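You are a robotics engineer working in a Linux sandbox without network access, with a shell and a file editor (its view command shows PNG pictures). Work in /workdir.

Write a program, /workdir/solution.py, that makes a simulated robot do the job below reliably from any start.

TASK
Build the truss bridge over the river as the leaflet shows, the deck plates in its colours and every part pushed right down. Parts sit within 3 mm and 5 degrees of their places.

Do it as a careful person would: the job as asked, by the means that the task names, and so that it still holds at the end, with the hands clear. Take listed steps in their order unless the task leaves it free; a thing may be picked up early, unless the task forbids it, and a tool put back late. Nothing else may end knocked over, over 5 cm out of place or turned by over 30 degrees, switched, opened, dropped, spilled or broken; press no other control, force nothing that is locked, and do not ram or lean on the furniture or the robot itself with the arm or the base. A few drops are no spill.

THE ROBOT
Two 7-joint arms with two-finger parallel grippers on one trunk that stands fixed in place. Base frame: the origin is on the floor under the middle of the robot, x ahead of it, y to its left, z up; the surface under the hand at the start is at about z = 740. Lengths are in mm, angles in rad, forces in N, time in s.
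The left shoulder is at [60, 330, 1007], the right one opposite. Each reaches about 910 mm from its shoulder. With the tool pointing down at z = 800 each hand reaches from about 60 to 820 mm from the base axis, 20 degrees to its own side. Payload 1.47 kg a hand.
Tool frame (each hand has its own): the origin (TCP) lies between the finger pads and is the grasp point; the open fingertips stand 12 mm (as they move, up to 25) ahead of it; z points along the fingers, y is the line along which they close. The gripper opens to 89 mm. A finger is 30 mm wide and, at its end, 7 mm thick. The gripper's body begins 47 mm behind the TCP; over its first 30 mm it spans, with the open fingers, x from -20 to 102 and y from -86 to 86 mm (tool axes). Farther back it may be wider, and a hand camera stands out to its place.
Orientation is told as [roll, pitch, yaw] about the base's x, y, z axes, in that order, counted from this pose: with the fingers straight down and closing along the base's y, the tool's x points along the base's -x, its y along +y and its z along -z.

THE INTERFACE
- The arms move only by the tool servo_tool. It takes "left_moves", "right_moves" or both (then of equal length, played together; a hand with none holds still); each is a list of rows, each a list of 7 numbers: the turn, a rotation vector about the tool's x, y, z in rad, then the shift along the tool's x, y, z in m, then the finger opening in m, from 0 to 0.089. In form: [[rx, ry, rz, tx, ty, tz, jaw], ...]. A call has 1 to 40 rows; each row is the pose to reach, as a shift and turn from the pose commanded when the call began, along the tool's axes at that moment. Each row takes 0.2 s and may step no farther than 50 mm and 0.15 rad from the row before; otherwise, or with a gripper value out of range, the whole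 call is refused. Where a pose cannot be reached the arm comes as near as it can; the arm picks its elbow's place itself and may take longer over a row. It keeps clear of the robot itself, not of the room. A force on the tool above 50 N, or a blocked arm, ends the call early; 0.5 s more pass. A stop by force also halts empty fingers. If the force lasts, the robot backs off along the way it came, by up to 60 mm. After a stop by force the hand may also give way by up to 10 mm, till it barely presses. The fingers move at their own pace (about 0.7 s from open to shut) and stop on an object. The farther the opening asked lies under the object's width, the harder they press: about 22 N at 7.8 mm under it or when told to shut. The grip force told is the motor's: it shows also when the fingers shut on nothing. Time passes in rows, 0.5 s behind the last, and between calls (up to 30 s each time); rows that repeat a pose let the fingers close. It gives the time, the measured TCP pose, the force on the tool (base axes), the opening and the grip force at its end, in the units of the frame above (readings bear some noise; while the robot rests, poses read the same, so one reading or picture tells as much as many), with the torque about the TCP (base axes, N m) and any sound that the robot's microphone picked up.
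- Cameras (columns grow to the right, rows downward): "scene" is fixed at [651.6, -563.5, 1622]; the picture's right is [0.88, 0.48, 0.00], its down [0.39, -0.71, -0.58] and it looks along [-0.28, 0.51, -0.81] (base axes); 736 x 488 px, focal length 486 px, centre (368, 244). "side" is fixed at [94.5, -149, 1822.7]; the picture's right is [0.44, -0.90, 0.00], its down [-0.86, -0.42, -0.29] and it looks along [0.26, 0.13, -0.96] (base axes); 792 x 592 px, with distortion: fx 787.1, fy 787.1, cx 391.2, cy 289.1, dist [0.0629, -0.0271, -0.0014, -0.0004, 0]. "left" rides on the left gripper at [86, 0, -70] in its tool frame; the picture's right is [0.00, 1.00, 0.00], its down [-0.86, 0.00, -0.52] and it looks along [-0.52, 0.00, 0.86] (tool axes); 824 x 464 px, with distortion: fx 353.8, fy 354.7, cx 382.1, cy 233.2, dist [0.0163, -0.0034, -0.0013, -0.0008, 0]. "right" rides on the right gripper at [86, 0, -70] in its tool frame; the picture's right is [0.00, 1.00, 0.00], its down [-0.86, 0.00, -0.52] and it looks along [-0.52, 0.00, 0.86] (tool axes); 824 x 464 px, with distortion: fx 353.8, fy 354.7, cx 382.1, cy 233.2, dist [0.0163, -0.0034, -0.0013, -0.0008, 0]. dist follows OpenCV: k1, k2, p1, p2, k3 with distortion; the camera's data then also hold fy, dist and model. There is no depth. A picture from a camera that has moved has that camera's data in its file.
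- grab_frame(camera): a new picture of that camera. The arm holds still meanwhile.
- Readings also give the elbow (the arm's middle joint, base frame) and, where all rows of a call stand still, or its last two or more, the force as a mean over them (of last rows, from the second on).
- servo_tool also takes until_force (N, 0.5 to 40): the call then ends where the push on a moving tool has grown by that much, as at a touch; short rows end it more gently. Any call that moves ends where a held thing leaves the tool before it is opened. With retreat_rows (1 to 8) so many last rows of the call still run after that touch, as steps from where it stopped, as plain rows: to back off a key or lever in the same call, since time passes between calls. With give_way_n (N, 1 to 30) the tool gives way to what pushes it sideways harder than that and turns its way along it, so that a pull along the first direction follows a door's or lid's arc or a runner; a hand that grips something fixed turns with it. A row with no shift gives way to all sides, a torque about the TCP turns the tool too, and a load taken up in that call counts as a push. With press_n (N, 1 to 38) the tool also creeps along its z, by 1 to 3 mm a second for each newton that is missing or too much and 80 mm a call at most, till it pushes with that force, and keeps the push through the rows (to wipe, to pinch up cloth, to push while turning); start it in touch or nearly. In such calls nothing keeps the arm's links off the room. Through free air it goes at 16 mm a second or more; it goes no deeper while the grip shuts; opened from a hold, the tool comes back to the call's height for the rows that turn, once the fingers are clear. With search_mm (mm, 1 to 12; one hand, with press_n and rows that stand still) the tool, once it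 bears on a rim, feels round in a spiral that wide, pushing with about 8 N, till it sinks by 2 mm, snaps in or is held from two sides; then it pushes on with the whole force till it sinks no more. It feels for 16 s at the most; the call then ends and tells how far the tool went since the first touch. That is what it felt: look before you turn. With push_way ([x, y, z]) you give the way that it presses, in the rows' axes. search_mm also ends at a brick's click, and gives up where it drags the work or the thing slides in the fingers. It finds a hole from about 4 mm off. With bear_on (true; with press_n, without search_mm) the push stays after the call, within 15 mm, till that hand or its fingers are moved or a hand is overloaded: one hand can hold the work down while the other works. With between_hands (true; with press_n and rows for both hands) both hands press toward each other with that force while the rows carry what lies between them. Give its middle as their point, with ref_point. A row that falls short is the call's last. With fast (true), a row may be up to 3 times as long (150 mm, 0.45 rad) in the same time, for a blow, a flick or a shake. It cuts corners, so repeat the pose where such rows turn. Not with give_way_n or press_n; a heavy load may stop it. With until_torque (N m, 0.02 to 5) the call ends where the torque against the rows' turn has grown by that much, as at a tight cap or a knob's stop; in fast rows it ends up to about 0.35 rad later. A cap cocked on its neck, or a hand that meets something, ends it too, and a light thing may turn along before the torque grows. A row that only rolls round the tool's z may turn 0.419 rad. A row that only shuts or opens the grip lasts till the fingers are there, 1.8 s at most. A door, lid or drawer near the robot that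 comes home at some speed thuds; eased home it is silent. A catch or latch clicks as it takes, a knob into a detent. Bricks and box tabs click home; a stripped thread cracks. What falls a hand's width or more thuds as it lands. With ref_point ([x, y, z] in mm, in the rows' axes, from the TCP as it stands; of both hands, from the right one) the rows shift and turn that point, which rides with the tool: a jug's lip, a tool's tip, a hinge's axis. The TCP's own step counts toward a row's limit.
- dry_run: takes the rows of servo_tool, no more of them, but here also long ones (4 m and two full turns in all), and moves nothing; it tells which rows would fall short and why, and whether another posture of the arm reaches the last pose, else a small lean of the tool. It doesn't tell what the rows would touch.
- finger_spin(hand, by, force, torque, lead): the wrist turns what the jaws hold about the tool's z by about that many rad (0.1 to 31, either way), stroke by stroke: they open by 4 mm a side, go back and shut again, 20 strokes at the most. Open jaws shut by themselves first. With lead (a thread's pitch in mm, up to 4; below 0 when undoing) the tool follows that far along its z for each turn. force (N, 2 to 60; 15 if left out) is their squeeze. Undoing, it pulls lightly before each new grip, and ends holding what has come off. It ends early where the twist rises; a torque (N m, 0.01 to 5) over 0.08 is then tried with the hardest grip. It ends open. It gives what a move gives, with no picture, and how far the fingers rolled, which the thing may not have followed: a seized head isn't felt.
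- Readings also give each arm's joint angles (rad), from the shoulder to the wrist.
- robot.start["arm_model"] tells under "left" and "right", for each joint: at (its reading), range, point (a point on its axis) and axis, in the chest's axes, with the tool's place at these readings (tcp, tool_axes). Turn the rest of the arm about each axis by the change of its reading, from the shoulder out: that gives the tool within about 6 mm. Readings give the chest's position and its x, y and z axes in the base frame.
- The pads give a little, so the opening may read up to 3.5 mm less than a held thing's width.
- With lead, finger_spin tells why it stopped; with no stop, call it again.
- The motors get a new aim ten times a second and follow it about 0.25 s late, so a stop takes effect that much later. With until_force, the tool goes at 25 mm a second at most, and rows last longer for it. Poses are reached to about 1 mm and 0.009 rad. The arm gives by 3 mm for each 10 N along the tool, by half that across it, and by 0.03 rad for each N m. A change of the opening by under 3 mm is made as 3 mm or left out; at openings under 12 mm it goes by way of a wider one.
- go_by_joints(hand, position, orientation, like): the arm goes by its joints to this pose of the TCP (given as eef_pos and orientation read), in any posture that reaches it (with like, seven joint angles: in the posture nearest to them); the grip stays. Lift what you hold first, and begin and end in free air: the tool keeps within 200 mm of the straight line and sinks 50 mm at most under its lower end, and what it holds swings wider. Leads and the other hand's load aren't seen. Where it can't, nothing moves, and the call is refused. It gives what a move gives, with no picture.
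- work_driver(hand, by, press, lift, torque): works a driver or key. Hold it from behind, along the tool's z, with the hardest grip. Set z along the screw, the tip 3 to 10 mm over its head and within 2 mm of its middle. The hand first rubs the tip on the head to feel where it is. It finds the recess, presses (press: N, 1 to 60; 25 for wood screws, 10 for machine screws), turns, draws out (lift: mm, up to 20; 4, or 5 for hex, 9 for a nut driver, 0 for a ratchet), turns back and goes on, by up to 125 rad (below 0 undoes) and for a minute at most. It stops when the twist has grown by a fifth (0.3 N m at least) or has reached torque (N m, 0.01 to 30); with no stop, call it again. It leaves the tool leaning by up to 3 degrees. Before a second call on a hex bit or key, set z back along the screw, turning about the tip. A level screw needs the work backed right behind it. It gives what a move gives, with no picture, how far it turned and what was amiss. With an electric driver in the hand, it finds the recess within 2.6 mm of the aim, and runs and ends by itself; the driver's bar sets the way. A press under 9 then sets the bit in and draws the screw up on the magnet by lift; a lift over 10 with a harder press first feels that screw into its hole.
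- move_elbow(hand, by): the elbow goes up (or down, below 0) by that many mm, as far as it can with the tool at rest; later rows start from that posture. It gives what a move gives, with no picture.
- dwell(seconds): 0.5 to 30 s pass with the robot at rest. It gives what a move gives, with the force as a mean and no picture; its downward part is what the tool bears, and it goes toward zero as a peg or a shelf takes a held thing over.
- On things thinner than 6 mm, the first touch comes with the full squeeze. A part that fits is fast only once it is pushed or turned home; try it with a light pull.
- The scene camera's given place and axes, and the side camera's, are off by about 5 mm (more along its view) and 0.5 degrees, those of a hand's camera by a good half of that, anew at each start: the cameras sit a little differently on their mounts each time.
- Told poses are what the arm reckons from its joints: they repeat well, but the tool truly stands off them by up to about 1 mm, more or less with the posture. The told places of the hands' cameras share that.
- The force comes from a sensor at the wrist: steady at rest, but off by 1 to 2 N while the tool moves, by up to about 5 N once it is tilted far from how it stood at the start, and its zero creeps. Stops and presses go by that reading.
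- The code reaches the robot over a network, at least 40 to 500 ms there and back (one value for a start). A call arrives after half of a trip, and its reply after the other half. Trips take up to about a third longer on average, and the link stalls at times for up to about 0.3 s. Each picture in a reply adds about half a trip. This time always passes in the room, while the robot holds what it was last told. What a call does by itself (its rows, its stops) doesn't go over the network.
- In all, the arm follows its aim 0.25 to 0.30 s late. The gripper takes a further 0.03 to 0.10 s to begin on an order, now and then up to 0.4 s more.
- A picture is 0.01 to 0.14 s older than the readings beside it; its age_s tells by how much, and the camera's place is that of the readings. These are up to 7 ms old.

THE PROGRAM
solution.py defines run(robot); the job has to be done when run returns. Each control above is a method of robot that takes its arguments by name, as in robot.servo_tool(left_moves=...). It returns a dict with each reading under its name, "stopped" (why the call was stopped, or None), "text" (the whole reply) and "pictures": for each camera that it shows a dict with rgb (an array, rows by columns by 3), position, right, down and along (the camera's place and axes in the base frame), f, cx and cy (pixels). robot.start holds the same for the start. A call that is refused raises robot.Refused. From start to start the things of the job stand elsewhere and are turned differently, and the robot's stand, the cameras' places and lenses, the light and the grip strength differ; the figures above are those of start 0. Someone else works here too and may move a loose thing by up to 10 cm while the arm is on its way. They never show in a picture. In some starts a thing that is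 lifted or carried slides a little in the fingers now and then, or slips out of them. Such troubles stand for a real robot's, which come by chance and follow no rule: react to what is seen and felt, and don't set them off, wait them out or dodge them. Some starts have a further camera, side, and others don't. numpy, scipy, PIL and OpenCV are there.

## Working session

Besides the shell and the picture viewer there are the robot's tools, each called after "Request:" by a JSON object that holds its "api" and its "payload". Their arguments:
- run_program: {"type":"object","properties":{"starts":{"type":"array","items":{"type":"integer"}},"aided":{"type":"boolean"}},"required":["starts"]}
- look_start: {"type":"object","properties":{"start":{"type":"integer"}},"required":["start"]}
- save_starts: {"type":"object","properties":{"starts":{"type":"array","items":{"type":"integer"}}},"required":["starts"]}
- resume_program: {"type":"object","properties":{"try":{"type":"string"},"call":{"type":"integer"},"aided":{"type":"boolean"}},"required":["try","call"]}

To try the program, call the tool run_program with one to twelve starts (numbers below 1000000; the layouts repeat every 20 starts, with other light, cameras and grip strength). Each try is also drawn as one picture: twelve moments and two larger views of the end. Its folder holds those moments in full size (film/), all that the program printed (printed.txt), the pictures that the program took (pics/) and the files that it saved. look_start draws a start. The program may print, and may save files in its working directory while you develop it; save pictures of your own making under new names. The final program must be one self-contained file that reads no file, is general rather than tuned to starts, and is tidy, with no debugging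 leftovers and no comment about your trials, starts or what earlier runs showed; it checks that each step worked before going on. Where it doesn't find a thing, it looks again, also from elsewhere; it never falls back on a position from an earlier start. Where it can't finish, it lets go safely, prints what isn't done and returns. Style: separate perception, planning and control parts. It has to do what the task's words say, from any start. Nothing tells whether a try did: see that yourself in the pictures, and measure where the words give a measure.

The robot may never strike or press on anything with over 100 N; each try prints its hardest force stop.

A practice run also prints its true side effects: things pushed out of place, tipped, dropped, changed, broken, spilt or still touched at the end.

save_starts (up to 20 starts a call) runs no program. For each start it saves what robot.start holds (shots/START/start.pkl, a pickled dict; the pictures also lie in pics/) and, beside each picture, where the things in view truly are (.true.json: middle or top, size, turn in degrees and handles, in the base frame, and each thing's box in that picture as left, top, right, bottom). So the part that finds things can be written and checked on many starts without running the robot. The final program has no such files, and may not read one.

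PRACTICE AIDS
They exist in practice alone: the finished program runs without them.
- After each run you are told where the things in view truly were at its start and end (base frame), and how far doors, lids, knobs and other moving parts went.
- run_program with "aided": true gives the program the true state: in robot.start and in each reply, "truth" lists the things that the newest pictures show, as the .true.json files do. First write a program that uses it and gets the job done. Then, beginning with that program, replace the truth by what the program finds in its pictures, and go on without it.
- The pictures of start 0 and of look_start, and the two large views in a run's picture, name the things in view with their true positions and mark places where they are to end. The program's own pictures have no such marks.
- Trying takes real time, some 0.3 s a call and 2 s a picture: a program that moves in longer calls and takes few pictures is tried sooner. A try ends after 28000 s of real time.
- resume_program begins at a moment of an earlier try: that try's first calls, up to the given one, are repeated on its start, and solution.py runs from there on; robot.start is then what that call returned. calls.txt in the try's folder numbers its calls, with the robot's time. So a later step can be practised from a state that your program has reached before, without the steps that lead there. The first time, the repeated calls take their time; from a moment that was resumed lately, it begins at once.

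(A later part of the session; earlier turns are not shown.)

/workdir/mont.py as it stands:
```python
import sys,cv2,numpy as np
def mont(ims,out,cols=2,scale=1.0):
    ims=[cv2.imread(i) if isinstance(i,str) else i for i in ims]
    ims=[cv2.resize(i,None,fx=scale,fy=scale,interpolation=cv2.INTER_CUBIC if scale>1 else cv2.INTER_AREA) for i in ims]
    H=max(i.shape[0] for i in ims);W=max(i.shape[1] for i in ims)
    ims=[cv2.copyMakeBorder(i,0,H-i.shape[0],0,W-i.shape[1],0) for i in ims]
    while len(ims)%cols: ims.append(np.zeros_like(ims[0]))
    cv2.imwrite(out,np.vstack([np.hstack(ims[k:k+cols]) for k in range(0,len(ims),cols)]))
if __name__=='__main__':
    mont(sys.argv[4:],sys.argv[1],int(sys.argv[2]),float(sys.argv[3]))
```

```bash
cd /workdir && cut -c1-420 runs/007_start0/out.txt
```

```text
bridge pier [470. 295. 782.] left goal [370. 167. 813.]
  down t 16.9 p [468.6, 295.2, 807.1] F [-0.1, -0.3, -0.1] T [0.04, -0.02, 0.01] op 50.1 stop None ["left joints allow a turn about the tool's z of: [0.0, -6.109]"]
  grip t 18.6 p [468.6, 295.1, 807.3] F [-0.4, -0.3, -0.1] T [0.02, -0.05, 0.0] op 32.1 stop None ["left joints allow a turn about the tool's z of: [0.0, -6.109]"]
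  held [370.0, 167.0, 803.0] -90.0 0 [774.0, 832.0] aim [370. 167. 833.]
  H [370. 167. 814.]
  touch t 24.5 p [370.1, 165.9, 823.8] F [-0.5, -0.4, 0.0] T [-0.01, -0.03, -0.01] op 32.1 stop stopped in row 5 (left hand): the force on the tool changed by as much as was asked; the commanded pose now lies on the row's line, as far along as the tool got ["left joints allow a turn about the tool's z of: [0.349, -6.283]", "stopped in row 5 (left hand): the force on the tool changed by as much as was asked; the comma
  search t 30.4 p [367.4, 165.8, 814.6] F [0.6, -0.4, 0.0] T [0.0, -0.04, 0.01] op 32.1 stop stopped in row 3 (left hand): it sank and bears again, or is held from two sides; the commanded pose is now the measured one ["left joints allow a turn about the tool's z of: [0.349, -5.76]", 'the left tool went since the first touch: [-2.4, -0.2, -9.0]', 'stopped in row 3 (left hand): it sank and bears again, or is held from
  after [369.0, 166.0, 785.0] -90.0 0 [756.0, 814.0]
  open t 32.2 p [367.4, 165.8, 814.6] F [-0.2, 0.0, -0.2] T [0.01, -0.03, 0.01] op 42.3 stop None ["left joints allow a turn about the tool's z of: [0.349, -5.76]"]
  left [369.0, 166.0, 785.0] -90.0 0 [756.0, 814.0]
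bridge pier [ 476. -255.  780.] right goal [370. -47. 813.]
  down t 42.9 p [475.5, -255.0, 803.4] F [-0.1, 0.0, 0.0] T [0.0, -0.01, 0.0] op 50.1 stop None ["right joints allow a turn about the tool's z of: [6.109, -0.698]"]
  grip t 44.5 p [475.5, -254.9, 803.6] F [0.1, 0.0, 0.0] T [0.0, 0.03, 0.0] op 32.1 stop None ["right joints allow a turn about the tool's z of: [6.109, -0.698]"]
  held [369.0, -47.0, 803.0] -90.0 0 [774.0, 832.0] aim [370. -47. 833.]
  H [371. -47. 814.]
  touch t 50.3 p [370.6, -47.5, 824.0] F [0.3, -0.1, 0.2] T [-0.01, -0.03, 0.0] op 32.1 stop stopped in row 4 (right hand): the force on the tool changed by as much as was asked; the commanded pose now lies on the row's line, as far along as the tool got ["right joints allow a turn about the tool's z of: [6.283, -0.524]", "stopped in row 4 (right hand): the force on the tool changed by as much as was asked; the comma
  search t 56.2 p [368.9, -44.2, 814.9] F [-0.6, -0.2, 1.2] T [-0.05, -0.07, -0.02] op 32.1 stop stopped in row 3 (right hand): it sank and bears again, or is held from two sides; the commanded pose is now the measured one ["right joints allow a turn about the tool's z of: [6.283, -0.524]", 'the right tool went since the first touch: [-1.7, 3.1, -9.2]', 'stopped in row 3 (right hand): it sank and bears again, or is h
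  after [369.0, -44.0, 785.0] -90.0 0 [756.0, 814.0]
  open t 58.0 p [369.1, -44.2, 814.8] F [0.0, -0.2, -0.1] T [0.04, 0.0, 0.01] op 42.3 stop None ["right joints allow a turn about the tool's z of: [6.283, -0.524]"]
  left [369.0, -44.0, 785.0] -90.0 0 [756.0, 814.0]
pegged girder [269.  60. 760.] left goal [370.  60. 823.]
  down t 70.0 p [269.8, 59.6, 775.8] F [-0.4, 0.0, -0.2] T [0.01, -0.05, 0.0] op 57.3 stop None ["left joints allow a turn about the tool's z of: [2.269, -4.538]"]
  grip t 71.5 p [269.5, 60.0, 775.8] F [-0.3, 0.3, 0.0] T [-0.04, -0.04, 0.0] op 45.9 stop None ["left joints allow a turn about the tool's z of: [2.269, -4.538]"]
  held [371.0, 60.0, 839.0] -90.0 0 [830.0, 848.0] aim [370.  60. 854.]
  H [369.  60. 829.]
  touch t 78.1 p [369.4, 60.6, 829.8] F [-0.8, -0.2, -0.7] T [0.08, -0.03, 0.06] op 45.9 stop stopped in row 9 (left hand): the force on the tool changed by as much as was asked; the commanded pose now lies on the row's line, as far along as the tool got ["left joints allow a turn about the tool's z of: [2.269, -3.84]", "stopped in row 9 (left hand): the force on the tool changed by as much as was asked; the commande
  search t 94.2 p [367.5, 61.8, 779.9] F [1.9, 0.2, 7.9] T [-0.17, 0.01, -0.07] op 42.0 stop None ["left joints allow a turn about the tool's z of: [2.967, -3.84]", 'the left tool went since the first touch: [-2.0, 1.5, -49.8]']
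  after [368.0, 60.0, 814.0] -90.0 0 [805.0, 823.0]
  open t 96.9 p [368.0, 61.6, 781.6] F [-0.2, 0.8, 4.0] T [-0.05, -0.03, 0.0] op 54.3 stop None ["left joints allow a turn about the tool's z of: [2.967, -3.84]"]
  left [367.0, 60.0, 817.0] -90.0 9 [805.0, 830.0]
deck plate [313. 414. 756.] left goal [370.   81.5 825. ]
  down t 105.0 p [313.1, 413.7, 775.4] F [-0.3, -0.1, 0.0] T [0.01, -0.04, 0.01] op 63.9 stop None ["left joints allow a turn about the tool's z of: [1.571, -5.76]"]
  grip t 106.8 p [313.2, 413.7, 775.5] F [-0.2, -0.1, -0.2] T [0.0, -0.03, 0.01] op 50.1 stop None ["left joints allow a turn about the tool's z of: [1.571, -5.76]"]
  held [371.0, 81.0, 844.0] 90.0 0 [839.0, 850.0] aim [370.   81.5 864. ]
  H [369.  82. 839.]
  touch t 113.5 p [369.6, 81.8, 847.5] F [-0.2, 0.2, 1.1] T [0.02, 0.0, 0.01] op 50.1 stop stopped in row 6 (left hand): the force on the tool changed by as much as was asked; the commanded pose now lies on the row's line, as far along as the tool got ["left joints allow a turn about the tool's z of: [2.094, -4.014]", "stopped in row 6 (left hand): the force on the tool changed by as much as was asked; the commanded 
  search t 119.2 p [367.6, 81.6, 836.1] F [0.0, 0.4, 0.1] T [-0.06, -0.01, 0.0] op 50.1 stop stopped in row 3 (left hand): it sank and bears again, or is held from two sides; the commanded pose is now the measured one ["left joints allow a turn about the tool's z of: [2.094, -4.712]", 'the left tool went since the first touch: [-2.1, -0.2, -11.3]', 'stopped in row 3 (left hand): it sank and bears again, or is held fr
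  after [368.0, 82.0, 820.0] 90.0 0 [815.0, 825.0]
  open t 120.9 p [367.9, 81.4, 836.3] F [-0.3, 0.3, 0.0] T [-0.05, -0.04, 0.01] op 60.0 stop None ["left joints allow a turn about the tool's z of: [2.094, -4.712]"]
  left [368.0, 82.0, 820.0] 90.0 0 [815.0, 825.0]
deck plate [ 312. -389.  745.] right goal [370.   38.5 825. ]
  down t 130.6 p [312.7, -387.9, 763.3] F [-0.2, -0.2, 0.3] T [0.02, -0.03, 0.01] op 64.5 stop None ["right joints allow a turn about the tool's z of: [4.538, -2.443]"]
  grip t 132.1 p [312.6, -387.8, 763.3] F [-0.1, -0.1, 0.3] T [0.01, -0.02, 0.0] op 50.1 stop None ["right joints allow a turn about the tool's z of: [4.538, -2.443]"]
  held [371.0, 38.0, 846.0] 90.0 0 [841.0, 851.0] aim [370.   38.5 864. ]
  H [369.  39. 838.]
  touch t 139.5 p [370.1, 39.9, 846.6] F [-0.1, 0.1, 0.5] T [-0.04, -0.02, 0.01] op 50.1 stop stopped in row 6 (right hand): the force on the tool changed by as much as was asked; the commanded pose now lies on the row's line, as far along as the tool got ["right joints allow a turn about the tool's z of: [4.363, -2.269]", "stopped in row 6 (right hand): the force on the tool changed by as much as was asked; the comm
  search t 144.9 p [367.5, 39.9, 836.1] F [-0.4, -0.2, 0.1] T [-0.04, -0.04, 0.01] op 50.1 stop stopped in row 3 (right hand): it sank and bears again, or is held from two sides; the commanded pose is now the measured one ["right joints allow a turn about the tool's z of: [4.363, -2.269]", 'the right tool went since the first touch: [-3.0, -0.2, -10.2]', 'stopped in row 3 (right hand): it sank and bears again, or is 
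  after [368.0, 39.0, 821.0] 90.0 0 [816.0, 826.0]
  open t 146.7 p [367.7, 39.9, 836.4] F [-0.1, 0.1, 0.2] T [-0.02, -0.01, 0.0] op 60.0 stop None ["right joints allow a turn about the tool's z of: [4.363, -2.269]"]
  left [368.0, 39.0, 820.0] 90.0 0 [815.0, 825.0]
deck plate [409. 382. 756.] left goal [370.  124.5 825. ]
  down t 158.0 p [409.1, 382.3, 774.7] F [0.2, -0.2, 0.0] T [0.04, 0.01, 0.0] op 63.9 stop None ["left joints allow a turn about the tool's z of: [0.349, -5.585]"]
  grip t 159.6 p [409.1, 382.0, 774.2] F [-0.1, 0.1, 0.0] T [-0.01, 0.01, 0.01] op 50.1 stop None ["left joints allow a turn about the tool's z of: [0.349, -5.585]"]
  held [370.0, 124.0, 845.0] 90.0 0 [840.0, 851.0] aim [370.  124.5 864. ]
  H [370. 125. 838.]
  touch t 166.0 p [369.8, 125.0, 846.1] F [-0.3, 0.1, -0.2] T [0.0, -0.04, 0.01] op 50.1 stop stopped in row 5 (left hand): the force on the tool changed by as much as was asked; the commanded pose now lies on the row's line, as far along as the tool got ["left joints allow a turn about the tool's z of: [1.92, -4.887]", "stopped in row 5 (left hand): the force on the tool changed by as much as was asked; the commande
  search t 176.2 p [367.8, 127.7, 802.2] F [-0.3, -0.2, -0.2] T [0.03, -0.03, 0.01] op 51.3 stop stopped in row 3 (left hand): it sank and bears again, or is held from two sides; the commanded pose is now the measured one ["left joints allow a turn about the tool's z of: [1.92, -4.014]", 'the left tool went since the first touch: [-2.4, 3.0, -43.9]', 'stopped in row 3 (left hand): it sank and bears again, or is held 
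  after [369.0, 127.0, 821.0] 90.0 1 [815.0, 826.0]
  open t 177.9 p [368.1, 127.5, 802.6] F [-0.1, -0.3, -0.1] T [0.04, -0.03, 0.0] op 61.2 stop None ["left joints allow a turn about the tool's z of: [1.92, -4.014]"]
  left [369.0, 127.0, 820.0] 90.0 0 [815.0, 825.0]
deck plate [ 565. -327.  751.] right goal [370.   -4.5 825. ]
  down t 190.9 p [570.2, -328.0, 768.2] F [-0.3, -0.1, 0.5] T [0.01, -0.06, 0.0] op 63.9 stop None ["right joints allow a turn about the tool's z of: [5.411, -0.698]"]
  grip t 192.6 p [570.3, -328.0, 768.6] F [-0.4, 0.0, 0.6] T [0.01, -0.06, 0.0] op 50.4 stop None ["right joints allow a turn about the tool's z of: [5.411, -0.698]"]
  held [371.0, -5.0, 847.0] 90.0 2 [841.0, 854.0] aim [370.   -4.5 864. ]
  H [369.  -4. 835.]
  touch t 200.6 p [369.6, -4.2, 838.7] F [-0.2, -0.4, 1.3] T [0.0, -0.02, 0.0] op 50.4 stop stopped in row 8 (right hand): the force on the tool changed by as much as was asked; the commanded pose now lies on the row's line, as far along as the tool got ["right joints allow a turn about the tool's z of: [3.665, -2.967]", "stopped in row 8 (right hand): the force on the tool changed by as much as was asked; the comman
  search t 210.3 p [368.9, -5.6, 785.7] F [1.1, 2.0, 21.0] T [-0.13, 0.0, -0.06] op 50.7 stop None ["right joints allow a turn about the tool's z of: [3.316, -3.142]", 'the right tool went since the first touch: [-0.8, -1.4, -52.8]']
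  after [368.0, -5.0, 820.0] 90.0 0 [815.0, 825.0]
  open t 212.5 p [369.4, -5.6, 786.1] F [0.6, 0.0, 2.1] T [-0.01, 0.0, -0.01] op 60.3 stop None ["right joints allow a turn about the tool's z of: [3.316, -3.142]"]
  left [368.0, -5.0, 820.0] 90.0 0 [815.0, 825.0]
deck plate [628. 334. 745.] left goal [370.  167.5 825. ]
  down t 224.5 p [629.3, 332.4, 765.6] F [-1.6, -0.2, 2.0] T [-0.13, -0.24, -0.08] op 63.9 stop None ["left joints allow a turn about the tool's z of: [2.443, -4.712]"]
  grip t 226.8 p [628.1, 333.5, 764.9] F [-0.5, -0.2, 0.3] T [0.02, -0.08, 0.01] op 50.1 stop None ["left joints allow a turn about the tool's z of: [2.443, -4.712]"]
  held [370.0, 169.0, 840.0] 90.0 2 [834.0, 846.0] aim [370.  167.5 864. ]
  H [370. 166. 843.]
  touch t 233.2 p [370.5, 165.4, 853.8] F [-0.6, -0.1, 0.7] T [0.05, -0.05, 0.0] op 50.1 stop stopped in row 4 (left hand): the force on the tool changed by as much as was asked; the commanded pose now lies on the row's line, as far along as the tool got ["left joints allow a turn about the tool's z of: [1.92, -4.887]", "stopped in row 4 (left hand): the force on the tool changed by as much as was asked; the commande
  search t 243.0 p [366.7, 169.8, 828.1] F [0.1, 0.0, 0.9] T [0.0, -0.06, -0.02] op 49.5 stop stopped in row 3 (left hand): it sank and bears again, or is held from two sides; the commanded pose is now the measured one ["left joints allow a turn about the tool's z of: [1.92, -4.887]", 'the left tool went since the first touch: [-3.8, 4.4, -25.4]', 'stopped in row 3 (left hand): it sank and bears again, or is held fro
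  after [367.0, 172.0, 820.0] 89.0 0 [815.0, 825.0]
  open t 244.8 p [366.7, 169.8, 828.1] F [-0.5, -0.2, -0.1] T [0.02, -0.07, 0.01] op 59.7 stop None ["left joints allow a turn about the tool's z of: [1.92, -4.887]"]
  left [368.0, 172.0, 820.0] 89.0 0 [815.0, 825.0]
deck plate [ 371. -172.  756.] right goal [370.  -47.5 825. ]
  down t 254.8 p [370.6, -171.9, 775.3] F [0.0, 0.3, 0.5] T [-0.03, -0.01, 0.0] op 64.5 stop None ["right joints allow a turn about the tool's z of: [4.363, -2.618]"]
  grip t 256.3 p [370.5, -172.1, 775.2] F [-0.1, 0.2, 0.4] T [-0.03, -0.03, 0.0] op 50.4 stop None ["right joints allow a turn about the tool's z of: [4.363, -2.618]"]
  held [370.0, -48.0, 844.0] 91.0 1 [839.0, 850.0] aim [370.  -47.5 864. ]
  H [370. -47. 839.]
  touch t 263.0 p [370.1, -47.8, 844.2] F [-0.3, -0.2, 0.0] T [-0.05, -0.06, -0.01] op 50.1 stop stopped in row 6 (right hand): the force on the tool changed by as much as was asked; the commanded pose now lies on the row's line, as far along as the tool got ["right joints allow a turn about the tool's z of: [3.84, -2.967]", "stopped in row 6 (right hand): the force on the tool changed by as much as was asked; the co
  search t 280.8 p [367.8, -48.3, 838.2] F [-2.9, -4.8, 10.0] T [-0.08, 0.0, -0.08] op 50.1 stop None ["right joints allow a turn about the tool's z of: [3.84, -3.142]", 'the right tool went since the first touch: [-2.1, -0.8, -0.5]']
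  after [368.0, -49.0, 820.0] 90.0 0 [815.0, 825.0]
  open t 283.4 p [367.9, -48.3, 838.3] F [-0.3, 0.2, 0.3] T [-0.02, -0.05, 0.01] op 60.0 stop None ["right joints allow a turn about the tool's z of: [3.84, -3.142]"]
  left [368.0, -49.0, 820.0] 90.0 0 [815.0, 825.0]
side truss [473.  60. 798.] left goal [338.  60. 887.]
  down t 294.7 p [471.5, 60.2, 843.7] F [-0.1, -0.2, 0.2] T [0.02, -0.02, 0.0] op 23.7 stop None ["left joints allow a turn about the tool's z of: [2.793, -4.189]"]
  grip t 296.2 p [471.6, 60.2, 843.8] F [0.3, -0.3, 0.3] T [0.03, -0.06, 0.07] op 6.0 stop None ["left joints allow a turn about the tool's z of: [2.793, -4.189]"]
  held [337.0, 61.0, 866.0] -90.0 1 [820.0, 912.0] aim [338.  60. 913.]
  H [339.  59. 888.]
  touch t 302.9 p [337.6, 59.2, 884.8] F [-0.4, -0.1, 0.8] T [-0.06, -0.09, -0.02] op 5.7 stop stopped in row 10 (left hand): the force on the tool changed by as much as was asked; the commanded pose now lies on the row's line, as far along as the tool got ["left joints allow a turn about the tool's z of: [2.269, -4.014]", "stopped in row 10 (left hand): the force on the tool changed by as much as was asked; the comm
  search t 320.5 p [338.5, 62.2, 883.4] F [-2.2, -5.4, 8.1] T [0.06, 0.06, 0.4] op 6.0 stop None ["left joints allow a turn about the tool's z of: [2.269, -4.014]", 'the left tool went since the first touch: [0.5, 3.1, -1.2]']
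  after [339.0, 62.0, 839.0] -91.0 0 [793.0, 885.0]
  open t 322.7 p [338.4, 62.1, 883.5] F [-0.4, -0.4, 0.5] T [0.06, -0.06, 0.0] op 15.9 stop None ["left joints allow a turn about the tool's z of: [2.269, -4.014]"]
  left [339.0, 62.0, 839.0] -91.0 0 [793.0, 885.0]
side truss [523.  60. 798.] left goal [402.  60. 887.]
  down t 330.7 p [523.2, 59.3, 844.8] F [-0.2, -0.2, 0.5] T [0.04, -0.01, 0.0] op 24.0 stop None ["left joints allow a turn about the tool's z of: [2.618, -4.712]"]
  grip t 332.4 p [523.2, 59.3, 844.7] F [-0.5, -0.4, 0.5] T [0.05, -0.05, 0.0] op 6.0 stop None ["left joints allow a turn about the tool's z of: [2.618, -4.712]"]
  held [402.0, 60.0, 866.0] -90.0 0 [820.0, 912.0] aim [402.  60. 913.]
  H [402.  60. 888.]
  touch t 338.2 p [403.2, 59.1, 896.8] F [-0.4, -0.1, 0.7] T [0.01, -0.03, 0.0] op 6.0 stop stopped in row 6 (left hand): the force on the tool changed by as much as was asked; the commanded pose now lies on the row's line, as far along as the tool got ["left joints allow a turn about the tool's z of: [2.094, -3.84]", "stopped in row 6 (left hand): the force on the tool changed by as much as was asked; the commanded 
  search t 343.8 p [403.4, 60.7, 884.4] F [-1.1, -0.7, 1.1] T [-0.12, 0.07, -0.04] op 5.7 stop stopped in row 3 (left hand): it sank and bears again, or is held from two sides; the commanded pose is now the measured one ["left joints allow a turn about the tool's z of: [2.094, -3.84]", 'the left tool went since the first touch: [0.3, 1.2, -12.3]', 'stopped in row 3 (left hand): it sank and bears again, or is held fro
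  after [402.0, 62.0, 839.0] -90.0 2 [793.0, 885.0]
  open t 345.6 p [403.9, 60.9, 884.5] F [-0.3, -0.5, 0.3] T [0.07, -0.03, 0.0] op 15.9 stop None ["left joints allow a turn about the tool's z of: [2.094, -3.84]"]
  left [401.0, 62.0, 839.0] -90.0 0 [793.0, 885.0]
notched tie [320. 327. 759.] left goal [370. 135. 893.]
  down t 354.4 p [320.6, 326.8, 777.8] F [-0.4, -0.2, 0.1] T [0.04, -0.06, 0.01] op 30.0 stop None ["left joints allow a turn about the tool's z of: [3.84, -3.491]"]
  grip t 356.2 p [320.5, 326.7, 778.0] F [-0.6, -0.3, 0.1] T [0.05, -0.08, 0.01] op 12.0 stop None ["left joints allow a turn about the tool's z of: [3.84, -3.491]"]
  held [371.0, 136.0, 909.0] 90.0 1 [900.0, 918.0] aim [370. 135. 929.]
  H [369. 134. 904.]
  touch t 368.4 p [369.6, 134.3, 906.5] F [-0.4, -0.1, 0.9] T [0.05, -0.01, 0.0] op 12.0 stop stopped in row 9 (left hand): the force on the tool changed by as much as was asked; the commanded pose now lies on the row's line, as far along as the tool got ["left joints allow a turn about the tool's z of: [1.222, -5.76]", "stopped in row 9 (left hand): the force on the tool changed by as much as was asked; the commande
  search t 374.2 p [372.1, 136.9, 900.4] F [-0.2, -0.6, 0.6] T [0.05, -0.03, 0.0] op 12.0 stop stopped in row 3 (left hand): it sank and bears again, or is held from two sides; the commanded pose is now the measured one ["left joints allow a turn about the tool's z of: [0.524, -5.76]", 'the left tool went since the first touch: [2.5, 2.9, -5.8]', 'stopped in row 3 (left hand): it sank and bears again, or is held from
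  after [374.0, 137.0, 882.0] 90.0 0 [874.0, 890.0]
  open t 376.0 p [372.1, 136.7, 900.4] F [-0.2, -0.5, 0.3] T [0.08, -0.02, 0.01] op 22.5 stop None ["left joints allow a turn about the tool's z of: [0.524, -5.76]"]
  left [371.0, 137.0, 882.0] 90.0 0 [874.0, 890.0]
notched tie [341. 265. 759.] left goal [370.  60. 893.]
  down t 382.7 p [340.9, 264.5, 777.5] F [-0.3, -0.4, 0.2] T [0.06, -0.04, 0.01] op 30.3 stop None ["left joints allow a turn about the tool's z of: [0.524, -5.934]"]
  grip t 384.4 p [341.0, 264.5, 777.5] F [-0.4, -0.5, 0.2] T [0.08, -0.06, 0.01] op 12.0 stop None ["left joints allow a turn about the tool's z of: [0.524, -5.934]"]
  held [371.0, 59.0, 911.0] 90.0 0 [903.0, 919.0] aim [370.  60. 929.]
  H [369.  61. 903.]
  touch t 391.6 p [369.4, 61.1, 903.3] F [-0.2, -0.4, -0.1] T [0.08, -0.02, 0.01] op 12.0 stop stopped in row 10 (left hand): the force on the tool changed by as much as was asked; the commanded pose now lies on the row's line, as far along as the tool got ["left joints allow a turn about the tool's z of: [0.698, -5.411]", "stopped in row 10 (left hand): the force on the tool changed by as much as was asked; the comm
  search t 409.4 p [373.7, 61.8, 900.3] F [-0.4, -2.2, 8.7] T [0.03, 0.04, 0.08] op 12.0 stop None ["left joints allow a turn about the tool's z of: [0.524, -5.411]", 'the left tool went since the first touch: [3.0, 1.4, -0.1]']
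  after [374.0, 62.0, 882.0] 90.0 0 [874.0, 890.0]
  open t 411.6 p [373.5, 61.7, 900.4] F [-0.1, -0.3, -0.1] T [0.04, -0.01, 0.0] op 22.5 stop None ["left joints allow a turn about the tool's z of: [0.524, -5.411]"]
  left [370.0, 62.0, 882.0] 90.0 0 [874.0, 890.0]
notched tie [ 559. -241.  748.] right goal [370. -15. 893.]
  down t 423.8 p [559.6, -241.0, 775.9] F [0.1, 0.2, 1.3] T [-0.03, -0.03, 0.0] op 30.0 stop stopped in row 1 (right hand): the force on the tool changed by as much as was asked; the commanded pose now lies on the row's line, as far along as the tool got ["right joints allow a turn about the tool's z of: [4.363, -2.443]", "stopped in row 1 (right hand): the force on the tool changed by as much as was asked; the comma
  grip t 425.4 p [559.2, -241.0, 776.1] F [-0.2, 0.7, 1.1] T [-0.05, -0.04, -0.01] op 12.0 stop None ["right joints allow a turn about the tool's z of: [4.363, -2.443]"]
  held [370.0, -15.0, 900.0] 90.0 0 [892.0, 908.0] aim [370. -15. 929.]
  H [370. -15. 914.]
  touch t 434.9 p [370.3, -14.9, 910.3] F [-0.4, 0.2, 1.3] T [-0.03, 0.0, 0.0] op 12.0 stop stopped in row 10 (right hand): the force on the tool changed by as much as was asked; the commanded pose now lies on the row's line, as far along as the tool got ["right joints allow a turn about the tool's z of: [5.236, -1.571]", "stopped in row 10 (right hand): the force on the tool changed by as much as was asked; the comm
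  search t 452.5 p [372.8, -15.9, 910.1] F [-0.8, 4.6, 6.7] T [0.09, -0.01, -0.1] op 12.0 stop None ["right joints allow a turn about the tool's z of: [5.236, -1.571]", 'the right tool went since the first touch: [1.8, -1.1, 0.1]']
  after [373.0, -16.0, 882.0] 91.0 0 [874.0, 890.0]
  open t 454.6 p [372.8, -16.0, 910.0] F [-0.4, 0.3, 0.4] T [-0.02, -0.05, -0.01] op 21.9 stop None ["right joints allow a turn about the tool's z of: [5.236, -1.571]"]
  left [371.0, -15.0, 882.0] 90.0 0 [874.0, 890.0]
```

View /workdir/runs/007_start0/film.png

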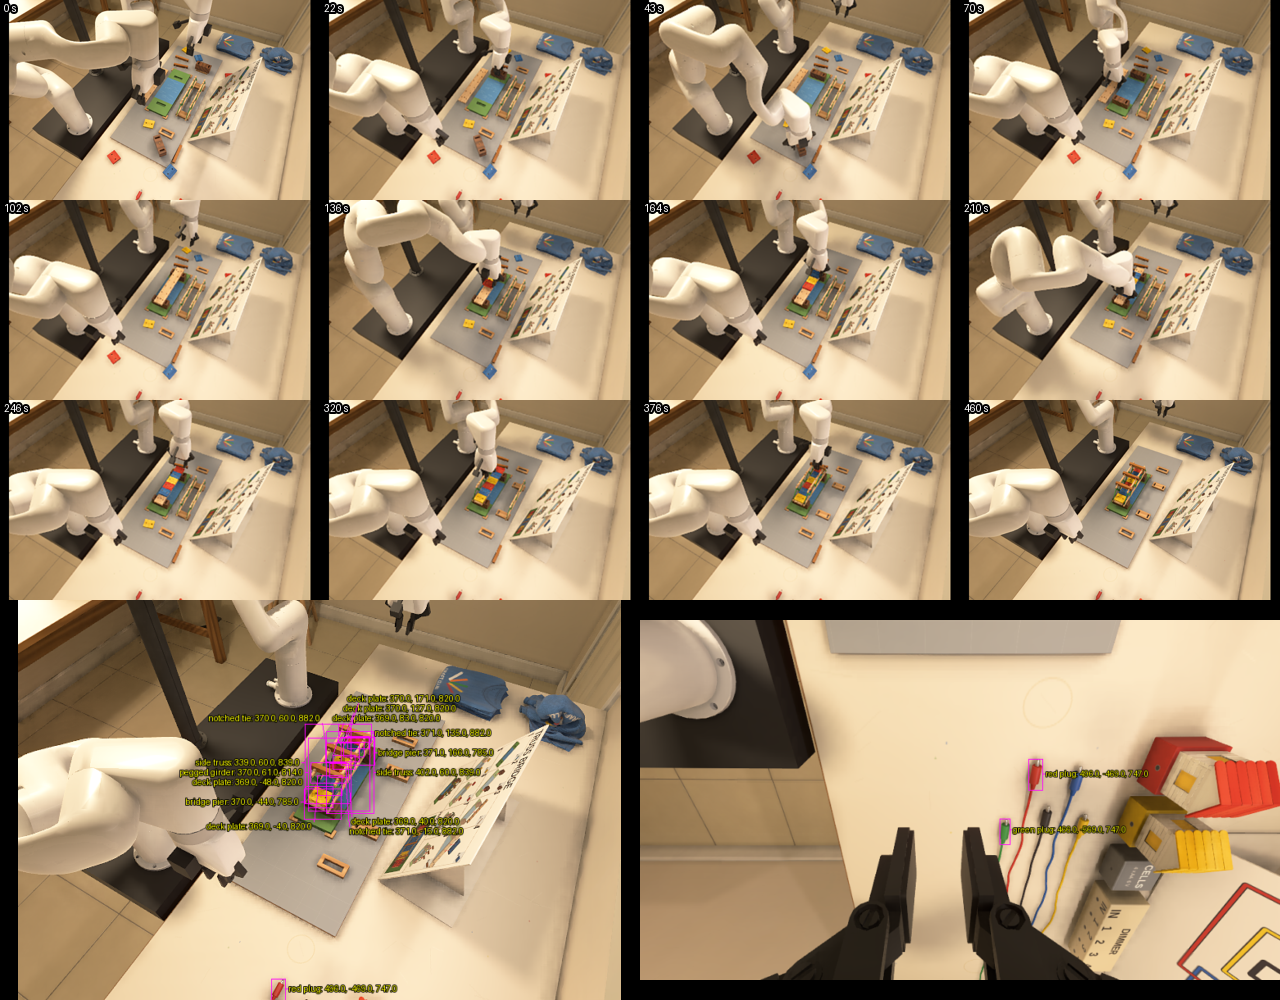

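```bash
cd /workdir
python3 -c "
import pickle,cv2,numpy as np
from mont import mont
L=pickle.load(open('runs/007_start0/log.pkl','rb'))
for l in L[:-1]:
    if l[0].startswith(('pre','close')): print(l[0],l[1],l[3][l[1]+'_joint angles'],l[3][l[1]+'_elbow'])
C=[l[2]['rgb'][:,:,::-1].copy() for l in L if l[0].startswith('close')]
mont([C[i] for i in (0,2,3,8,9,10,11,13)],'v/a.png',2,1.0)
"
```

```text
pre bridge pier left [0.634, -0.049, -0.546, 2.402, -0.04, 0.784, -3.026] [100.9, 334.1, 1302.2]
close bridge pier left [0.354, -0.152, 0.138, 2.655, 0.026, 0.641, -2.672] [64.2, 321.1, 1304.0]
pressed bridge pier left [0.356, -0.12, 0.141, 2.677, 0.017, 0.576, -2.656] [73.0, 317.1, 1304.1]
pre bridge pier right [1.269, -0.007, -1.089, 2.365, -0.012, 0.784, -2.22] [111.0, -322.9, 1300.0]
close bridge pier right [1.674, 0.11, -0.934, 2.407, 0.141, 0.677, -2.512] [95.9, -263.1, 1295.0]
pressed bridge pier right [1.628, 0.155, -0.874, 2.412, 0.202, 0.641, -2.545] [96.0, -249.0, 1291.2]
pre pegged girder left [0.059, -0.302, 0.887, 2.665, 0.367, 0.705, -0.937] [2.0, 293.0, 1297.0]
close pegged girder left [-0.133, 0.002, 0.848, 2.433, 0.003, 0.705, -0.86] [99.9, 296.3, 1300.0]
pressed pegged girder left [-0.04, 0.227, 0.735, 2.45, -0.305, 0.562, -0.62] [165.1, 298.8, 1284.1]
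pre deck plate left [-0.248, -0.496, -0.082, 2.918, -0.063, 0.723, -2.208] [-32.0, 311.1, 1290.0]
close deck plate left [0.002, -0.08, 0.675, 2.471, 0.072, 0.735, -0.946] [76.9, 297.0, 1302.0]
pressed deck plate left [0.007, -0.031, 0.675, 2.487, 0.03, 0.682, -0.92] [91.9, 297.0, 1300.8]
pre deck plate right [0.532, -0.681, -0.894, 2.911, -0.71, 0.845, -0.932] [-55.9, -445.8, 1254.9]
close deck plate right [1.3, 0.213, -0.442, 2.154, 0.127, 0.798, -0.791] [109.8, -232.0, 1283.1]
pressed deck plate right [1.279, 0.239, -0.412, 2.175, 0.145, 0.75, -0.799] [114.0, -224.9, 1280.0]
pre deck plate left [0.033, -0.161, -0.185, 2.641, -0.049, 0.661, -2.594] [64.9, 340.1, 1304.0]
close deck plate left [0.147, -0.154, 0.44, 2.557, 0.101, 0.728, -1.066] [59.1, 308.0, 1303.9]
pressed deck plate left [0.14, -0.014, 0.442, 2.601, 0.024, 0.562, -1.014] [100.0, 302.0, 1301.2]
pre deck plate right [2.323, -0.927, -2.007, 1.625, -0.733, 1.473, -2.407] [264.1, -478.0, 1165.0]
close deck plate right [2.756, -0.293, -1.922, 2.272, -0.379, 0.801, -0.48] [173.2, -323.1, 1282.0]
pressed deck plate right [2.95, -0.452, -2.145, 2.299, -0.653, 0.682, -0.288] [219.0, -316.1, 1258.0]
pre deck plate left [0.04, 0.494, -0.052, 1.801, 0.037, 0.845, -1.147] [245.0, 325.1, 1240.0]
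close deck plate left [0.297, -0.232, 0.195, 2.627, 0.065, 0.738, -1.134] [40.8, 325.0, 1303.8]
pressed deck plate left [0.29, -0.159, 0.211, 2.66, 0.003, 0.649, -1.086] [61.0, 318.1, 1304.0]
pre deck plate right [1.848, -0.803, -1.372, 2.573, -0.958, 1.042, -0.627] [164.9, -511.9, 1217.9]
close deck plate right [2.365, -0.531, -1.576, 2.344, -0.681, 0.925, -0.33] [203.1, -397.2, 1260.1]
pressed deck plate right [2.407, -0.506, -1.637, 2.367, -0.691, 0.869, -0.318] [203.2, -387.9, 1261.2]
pre side truss left [0.436, 0.145, 0.148, 2.053, -0.023, 0.946, -0.977] [142.1, 282.9, 1289.0]
close side truss left [0.51, -0.194, 0.258, 2.443, 0.065, 0.887, -0.846] [48.1, 322.2, 1303.9]
pressed side truss left [0.506, -0.168, 0.255, 2.477, 0.065, 0.822, -0.88] [54.2, 317.9, 1304.0]
pre side truss left [0.391, 0.288, 0.152, 1.864, -0.049, 0.997, -1.004] [180.1, 272.0, 1273.0]
close side truss left [0.433, -0.026, 0.236, 2.267, 0.01, 0.904, -0.908] [93.9, 301.1, 1301.0]
pressed side truss left [0.426, 0.01, 0.234, 2.278, 0.016, 0.871, -0.925] [104.1, 296.0, 1299.1]
pre notched tie left [-0.049, -0.534, 0.068, 2.939, 0.058, 0.733, -0.033] [-43.9, 320.9, 1286.2]
close notched tie left [0.831, -0.304, -0.255, 2.492, -0.096, 0.939, -2.496] [43.2, 368.0, 1301.9]
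pressed notched tie left [0.824, -0.269, -0.262, 2.515, -0.094, 0.883, -2.513] [50.1, 359.9, 1303.0]
pre notched tie left [0.621, -0.435, -0.433, 2.838, -0.272, 0.724, -2.52] [8.0, 395.0, 1292.9]
close notched tie left [0.88, -0.141, -0.161, 2.344, -0.026, 0.935, -2.407] [72.9, 328.1, 1304.0]
pressed notched tie left [0.853, -0.11, -0.147, 2.37, -0.01, 0.869, -2.433] [78.1, 321.1, 1303.9]
pre notched tie right [2.147, -1.077, -1.688, 1.983, -1.147, 1.283, -0.712] [246.0, -520.1, 1139.9]
close notched tie right [2.52, -1.07, -1.328, 2.128, -1.025, 1.492, -1.592] [294.2, -435.0, 1159.0]
pressed notched tie right [2.505, -1.035, -1.377, 2.155, -1.025, 1.421, -1.623] [289.1, -435.9, 1164.9]
```

View /workdir/v/a.png

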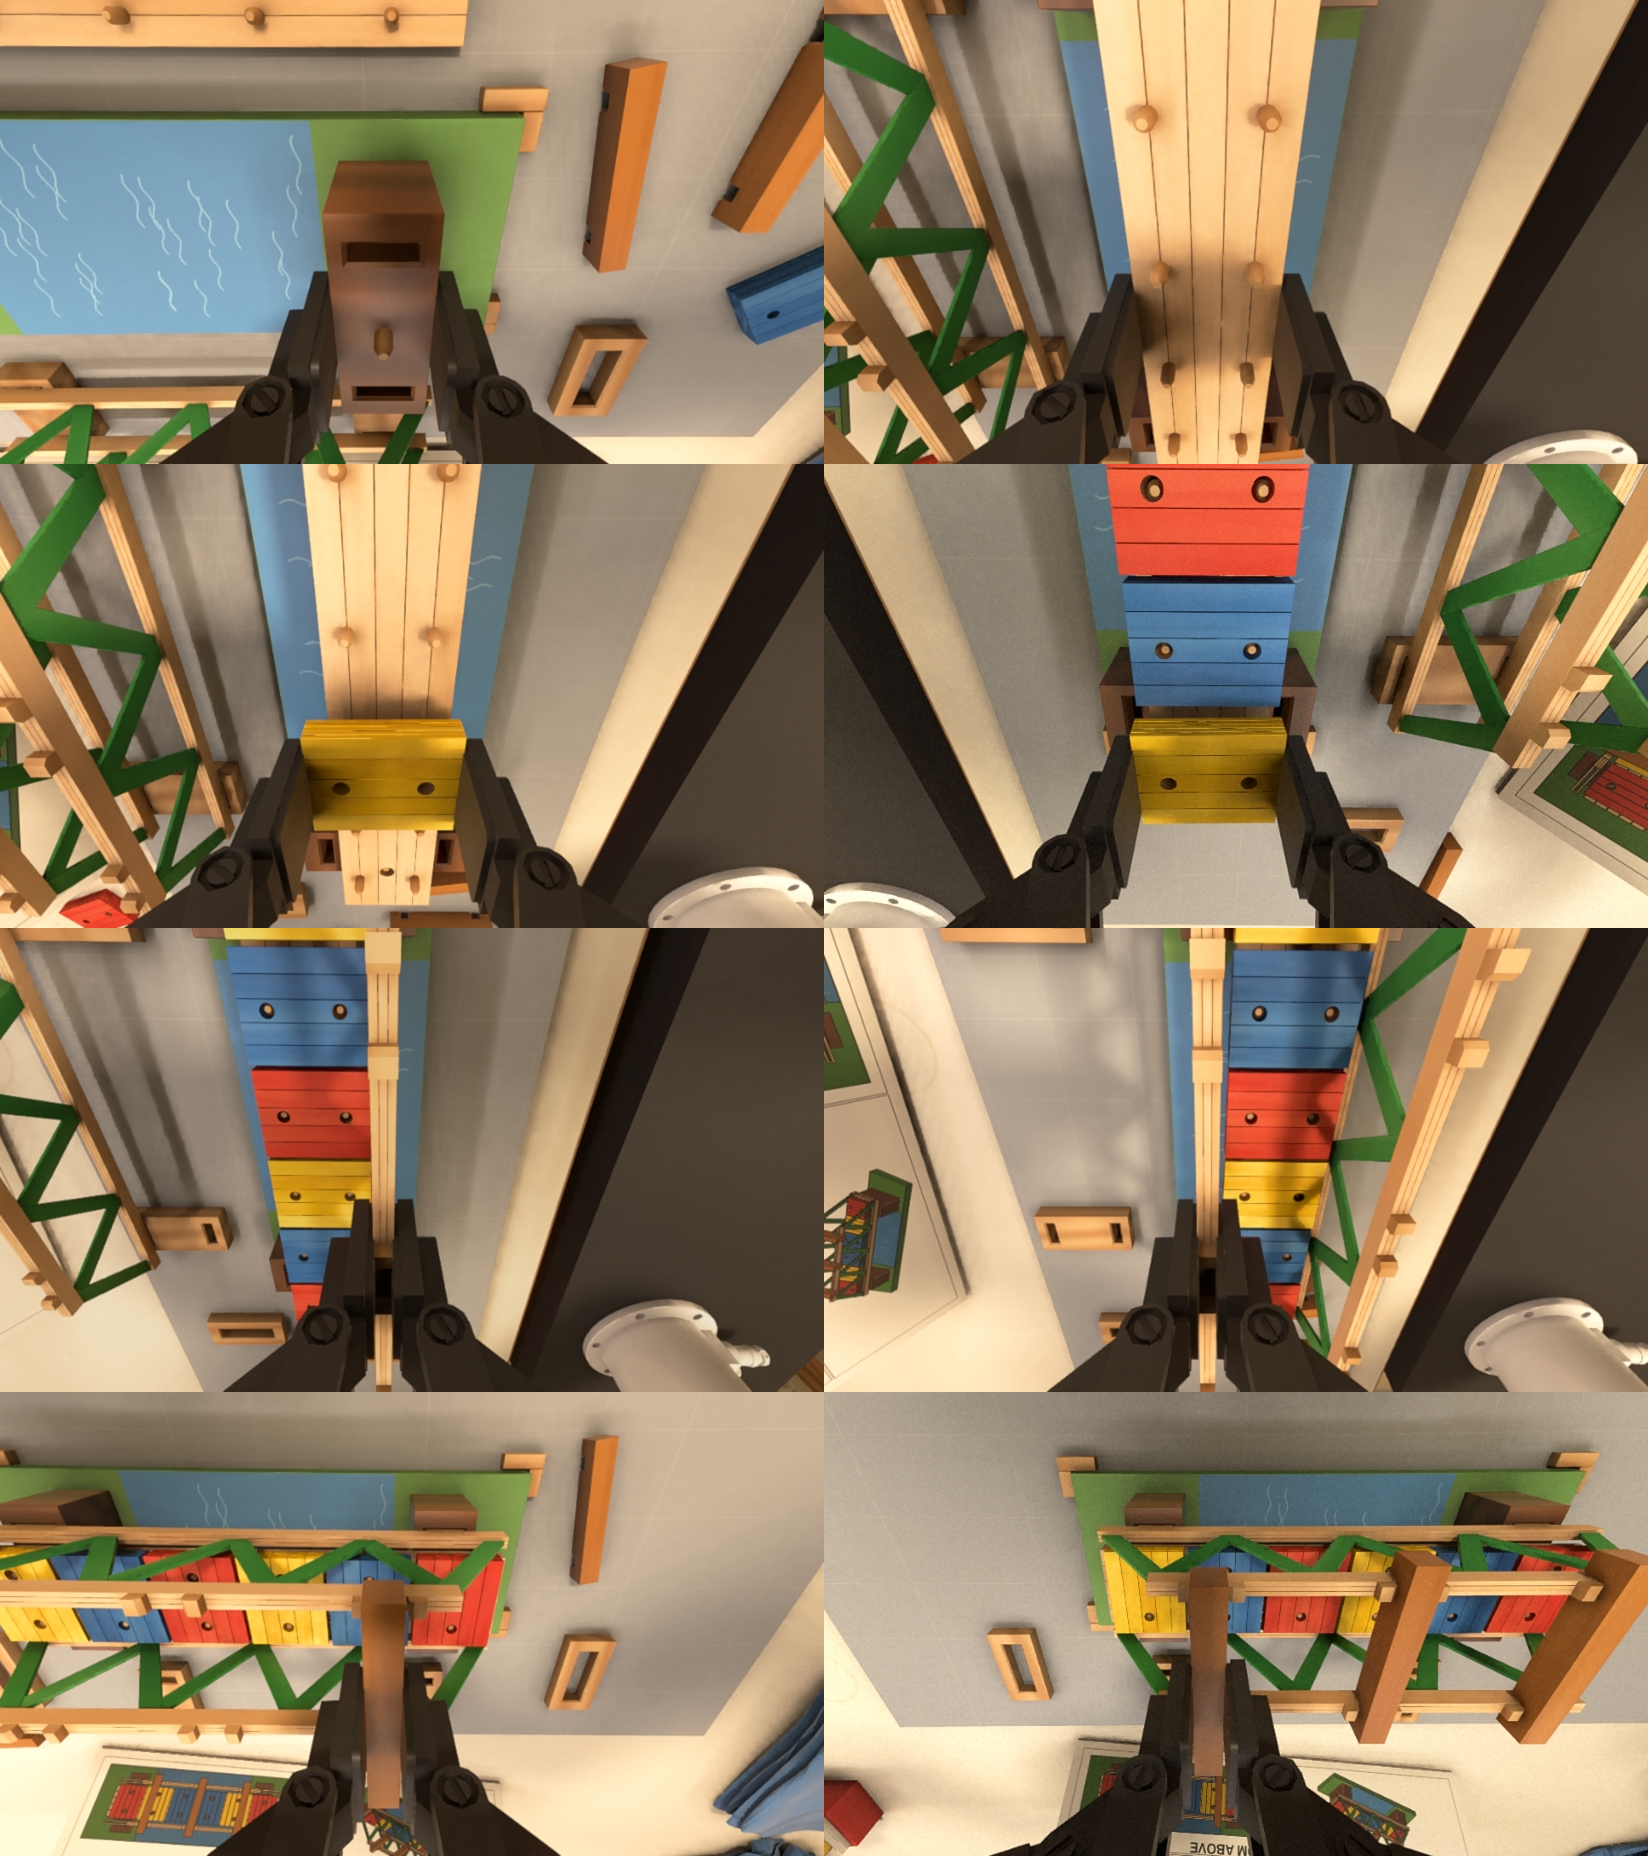

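```bash
cd /workdir && python3 -c "
import pickle,numpy as np
st=pickle.load(open('shots/0/start.pkl','rb'))
for h in ('left','right'):
    print(h)
    for k,v in st['arm_model'][h].items(): print('  ',k,np.round(v,3).tolist())
for s in range(20):
    st=pickle.load(open(f'shots/{s}/start.pkl','rb'))
    print(s,st['left_eef_pos'],st['right_eef_pos'],np.round(st['left_joint angles'],1),np.round(st['right_joint angles'],1))
"
```

```text
left
   at [0.704, -0.194, -0.227, 2.055, -0.045, 1.278, -2.647]
   range [[-3.054, 3.054], [-2.025, 2.059], [-3.054, 3.054], [-0.052, 3.159], [-3.054, 3.054], [-1.658, 3.107], [-3.054, 3.054]]
   point [[60.0, 330.0, 0.0], [60.0, 330.0, 0.0], [16.9, 366.5, 287.5], [62.8, 343.1, 297.4], [372.8, 180.0, 272.0], [372.8, 180.0, 272.0], [439.5, 144.0, 174.8]]
   axis [[0.0, 0.0, -1.0], [0.647, 0.763, 0.0], [0.147, -0.125, -0.981], [0.462, 0.886, -0.043], [-0.842, 0.454, 0.29], [0.474, 0.88, -0.001], [0.002, -0.0, 1.0]]Traceback (most recent call last):
  File "<string>", line 6, in <module>
    for k,v in st['arm_model'][h].items(): print('  ',k,np.round(v,3).tolist())
                                                        ~~~~~~~~^^^^^
    return _wrapfunc(a, 'round', decimals=decimals, out=out)
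    return _wrapit(obj, method, *args, **kwds)
    result = getattr(arr, method)(*args, **kwds)
numpy._core._exceptions._UFuncOutputCastingError: Cannot cast ufunc 'multiply' output from dtype('float64') to dtype('bool') with casting rule 'same_kind'
```

```bash
cd /workdir && python3 -c "
import pickle,numpy as np
st=pickle.load(open('shots/0/start.pkl','rb'))
for k,v in st['arm_model']['right'].items(): print('  ',k,v)
print({k:v for k,v in st['arm_model']['left'].items() if k not in('at','range','point','axis')})
for s in range(20):
    st=pickle.load(open(f'shots/{s}/start.pkl','rb'))
    print(s,np.round(st['left_eef_pos']),np.round(st['right_eef_pos']),np.round(st['left_joint angles'],1),np.round(st['right_joint angles'],1))
"
```

```text
   at [1.38125, -0.57509, -0.77667, 2.04308, -0.39165, 1.53414, -2.43543]
   range [[-3.05433, 3.05433], [-2.02458, 2.05949], [-3.05433, 3.05433], [-0.05236, 3.15905], [-3.05433, 3.05433], [-1.65806, 3.10669], [-3.05433, 3.05433]]
   point [[60.0, -330.0, 0.0], [60.0, -330.0, 0.0], [30.0, -486.5, 245.9], [72.0, -462.6, 266.2], [353.5, -261.1, 325.4], [353.5, -261.1, 325.4], [411.4, -211.8, 228.4]]
   axis [[0.0, 0.0, 1.0], [-0.9821, 0.1884, 0.0], [-0.1024, -0.5342, 0.8392], [-0.5897, 0.712, 0.3812], [0.76, 0.6489, -0.0363], [-0.6494, 0.7605, -0.0004], [0.0005, 0.0, -1.0]]
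   slides [False, False, False, False, False, False, False]
   tcp [411.4, -211.8, 78.6]
   tool_axes [[-1.0, -0.0005, -0.0005], [-0.0005, 1.0, 0.0], [0.0005, 0.0, -1.0]]
{'slides': [False, False, False, False, False, False, False], 'tcp': [439.2, 144.1, 25.0], 'tool_axes': [[-1.0, -0.0003, 0.0021], [-0.0003, 1.0, 0.0004], [-0.0021, 0.0004, -1.0]]}
0 [ 439.  144. 1032.] [ 412. -212. 1086.] [ 0.7 -0.2 -0.2  2.1 -0.   1.3 -2.6] [ 1.4 -0.6 -0.8  2.  -0.4  1.5 -2.4]
1 [436. 153. 994.] [ 439. -146. 1061.] [ 0.7 -0.2 -0.2  2.2 -0.   1.2 -2.7] [ 1.5 -0.3 -0.9  2.  -0.3  1.4 -2.4]
2 [ 407.  222. 1070.] [ 438. -153. 1010.] [ 1.1 -0.5 -0.6  2.1 -0.3  1.5 -2.5] [ 1.5 -0.3 -0.9  2.1 -0.3  1.2 -2.5]
3 [ 385.   77. 1078.] [ 424. -325. 1021.] [ 0.7 -0.2 -0.   2.  -0.   1.4 -2.5] [-1.  -0.6  0.8  2.2  0.5  1.4  2.7]
4 [ 424.  185. 1057.] [ 350. -176. 1098.] [ 0.7 -0.3 -0.3  2.1 -0.1  1.4 -2.7] [ 1.1 -0.6 -0.4  2.1 -0.2  1.5 -2.4]
5 [483. 229. 989.] [ 444. -130.  993.] [ 1.6 -0.5 -1.2  2.1 -0.5  1.3 -2.5] [ 0.7 -0.1 -0.2  2.1 -0.   1.2 -2.6]
6 [ 388.   51. 1080.] [ 421. -328. 1059.] [ 0.6 -0.2  0.1  1.9  0.   1.4 -2.4] [-1.1 -0.7  0.8  2.1  0.5  1.5  2.7]
7 [ 442.  136. 1036.] [ 430. -172. 1039.] [ 0.8 -0.2 -0.3  2.  -0.1  1.3 -2.6] [ 1.4 -0.4 -0.9  2.1 -0.3  1.4 -2.4]
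8 [ 447.  120. 1019.] [ 380. -264. 1099.] [ 0.7 -0.1 -0.2  2.  -0.   1.2 -2.6] [ 1.3 -0.8 -0.7  2.1 -0.5  1.7 -2.4]
9 [ 391.  247. 1082.] [ 379.  -99. 1085.] [ 1.4 -0.8 -0.8  2.1 -0.5  1.6 -2.3] [ 0.8 -0.3 -0.2  2.  -0.1  1.4 -2.5]
10 [ 390.   32. 1099.] [ 376. -272. 1067.] [ 0.6 -0.1  0.1  1.8  0.   1.5 -2.4] [ 1.2 -0.8 -0.7  2.2 -0.5  1.6 -2.4]
11 [ 389.  251. 1066.] [ 444. -133. 1016.] [ 0.6 -0.5 -0.3  2.2 -0.1  1.4 -2.8] [ 0.9 -0.2 -0.4  2.1 -0.1  1.2 -2.6]
12 [ 440.  144. 1067.] [ 394. -242. 1076.] [ 0.8 -0.2 -0.3  2.  -0.1  1.4 -2.6] [ 1.3 -0.7 -0.7  2.1 -0.4  1.6 -2.4]
13 [ 451.  227. 1074.] [ 373. -120. 1080.] [ 1.1 -0.4 -0.7  2.  -0.2  1.4 -2.7] [ 1.1 -0.4 -0.4  2.1 -0.1  1.4 -2.4]
14 [ 389.   45. 1064.] [ 522. -321. 1016.] [ 0.6 -0.2  0.1  1.9  0.   1.4 -2.4] [-1.5  0.6  1.8  1.9 -0.6  1.4 -2.7]
15 [ 442.  290. 1048.] [ 442. -139. 1036.] [ 1.2 -0.6 -0.9  2.1 -0.4  1.4 -2.6] [ 1.5 -0.3 -0.9  2.  -0.2  1.3 -2.5]
16 [ 441.  142. 1053.] [ 361. -150. 1089.] [ 0.8 -0.2 -0.3  2.  -0.1  1.3 -2.6] [ 1.  -0.5 -0.4  2.1 -0.2  1.5 -2.4]
17 [ 380.  264. 1068.] [ 382.  -84. 1088.] [ 1.1 -0.7 -0.6  2.2 -0.4  1.5 -2.5] [ 0.8 -0.2 -0.1  2.  -0.   1.4 -2.5]
18 [ 428.  175. 1054.] [ 422. -190. 1019.] [ 0.7 -0.3 -0.3  2.1 -0.1  1.3 -2.7] [ 1.4 -0.5 -0.9  2.2 -0.4  1.3 -2.4]
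19 [ 382.  260. 1068.] [ 455.  -83. 1033.] [ 1.4 -0.9 -0.8  2.2 -0.6  1.6 -2.3] [ 0.5 -0.   0.1  1.9  0.   1.3 -2.6]
```

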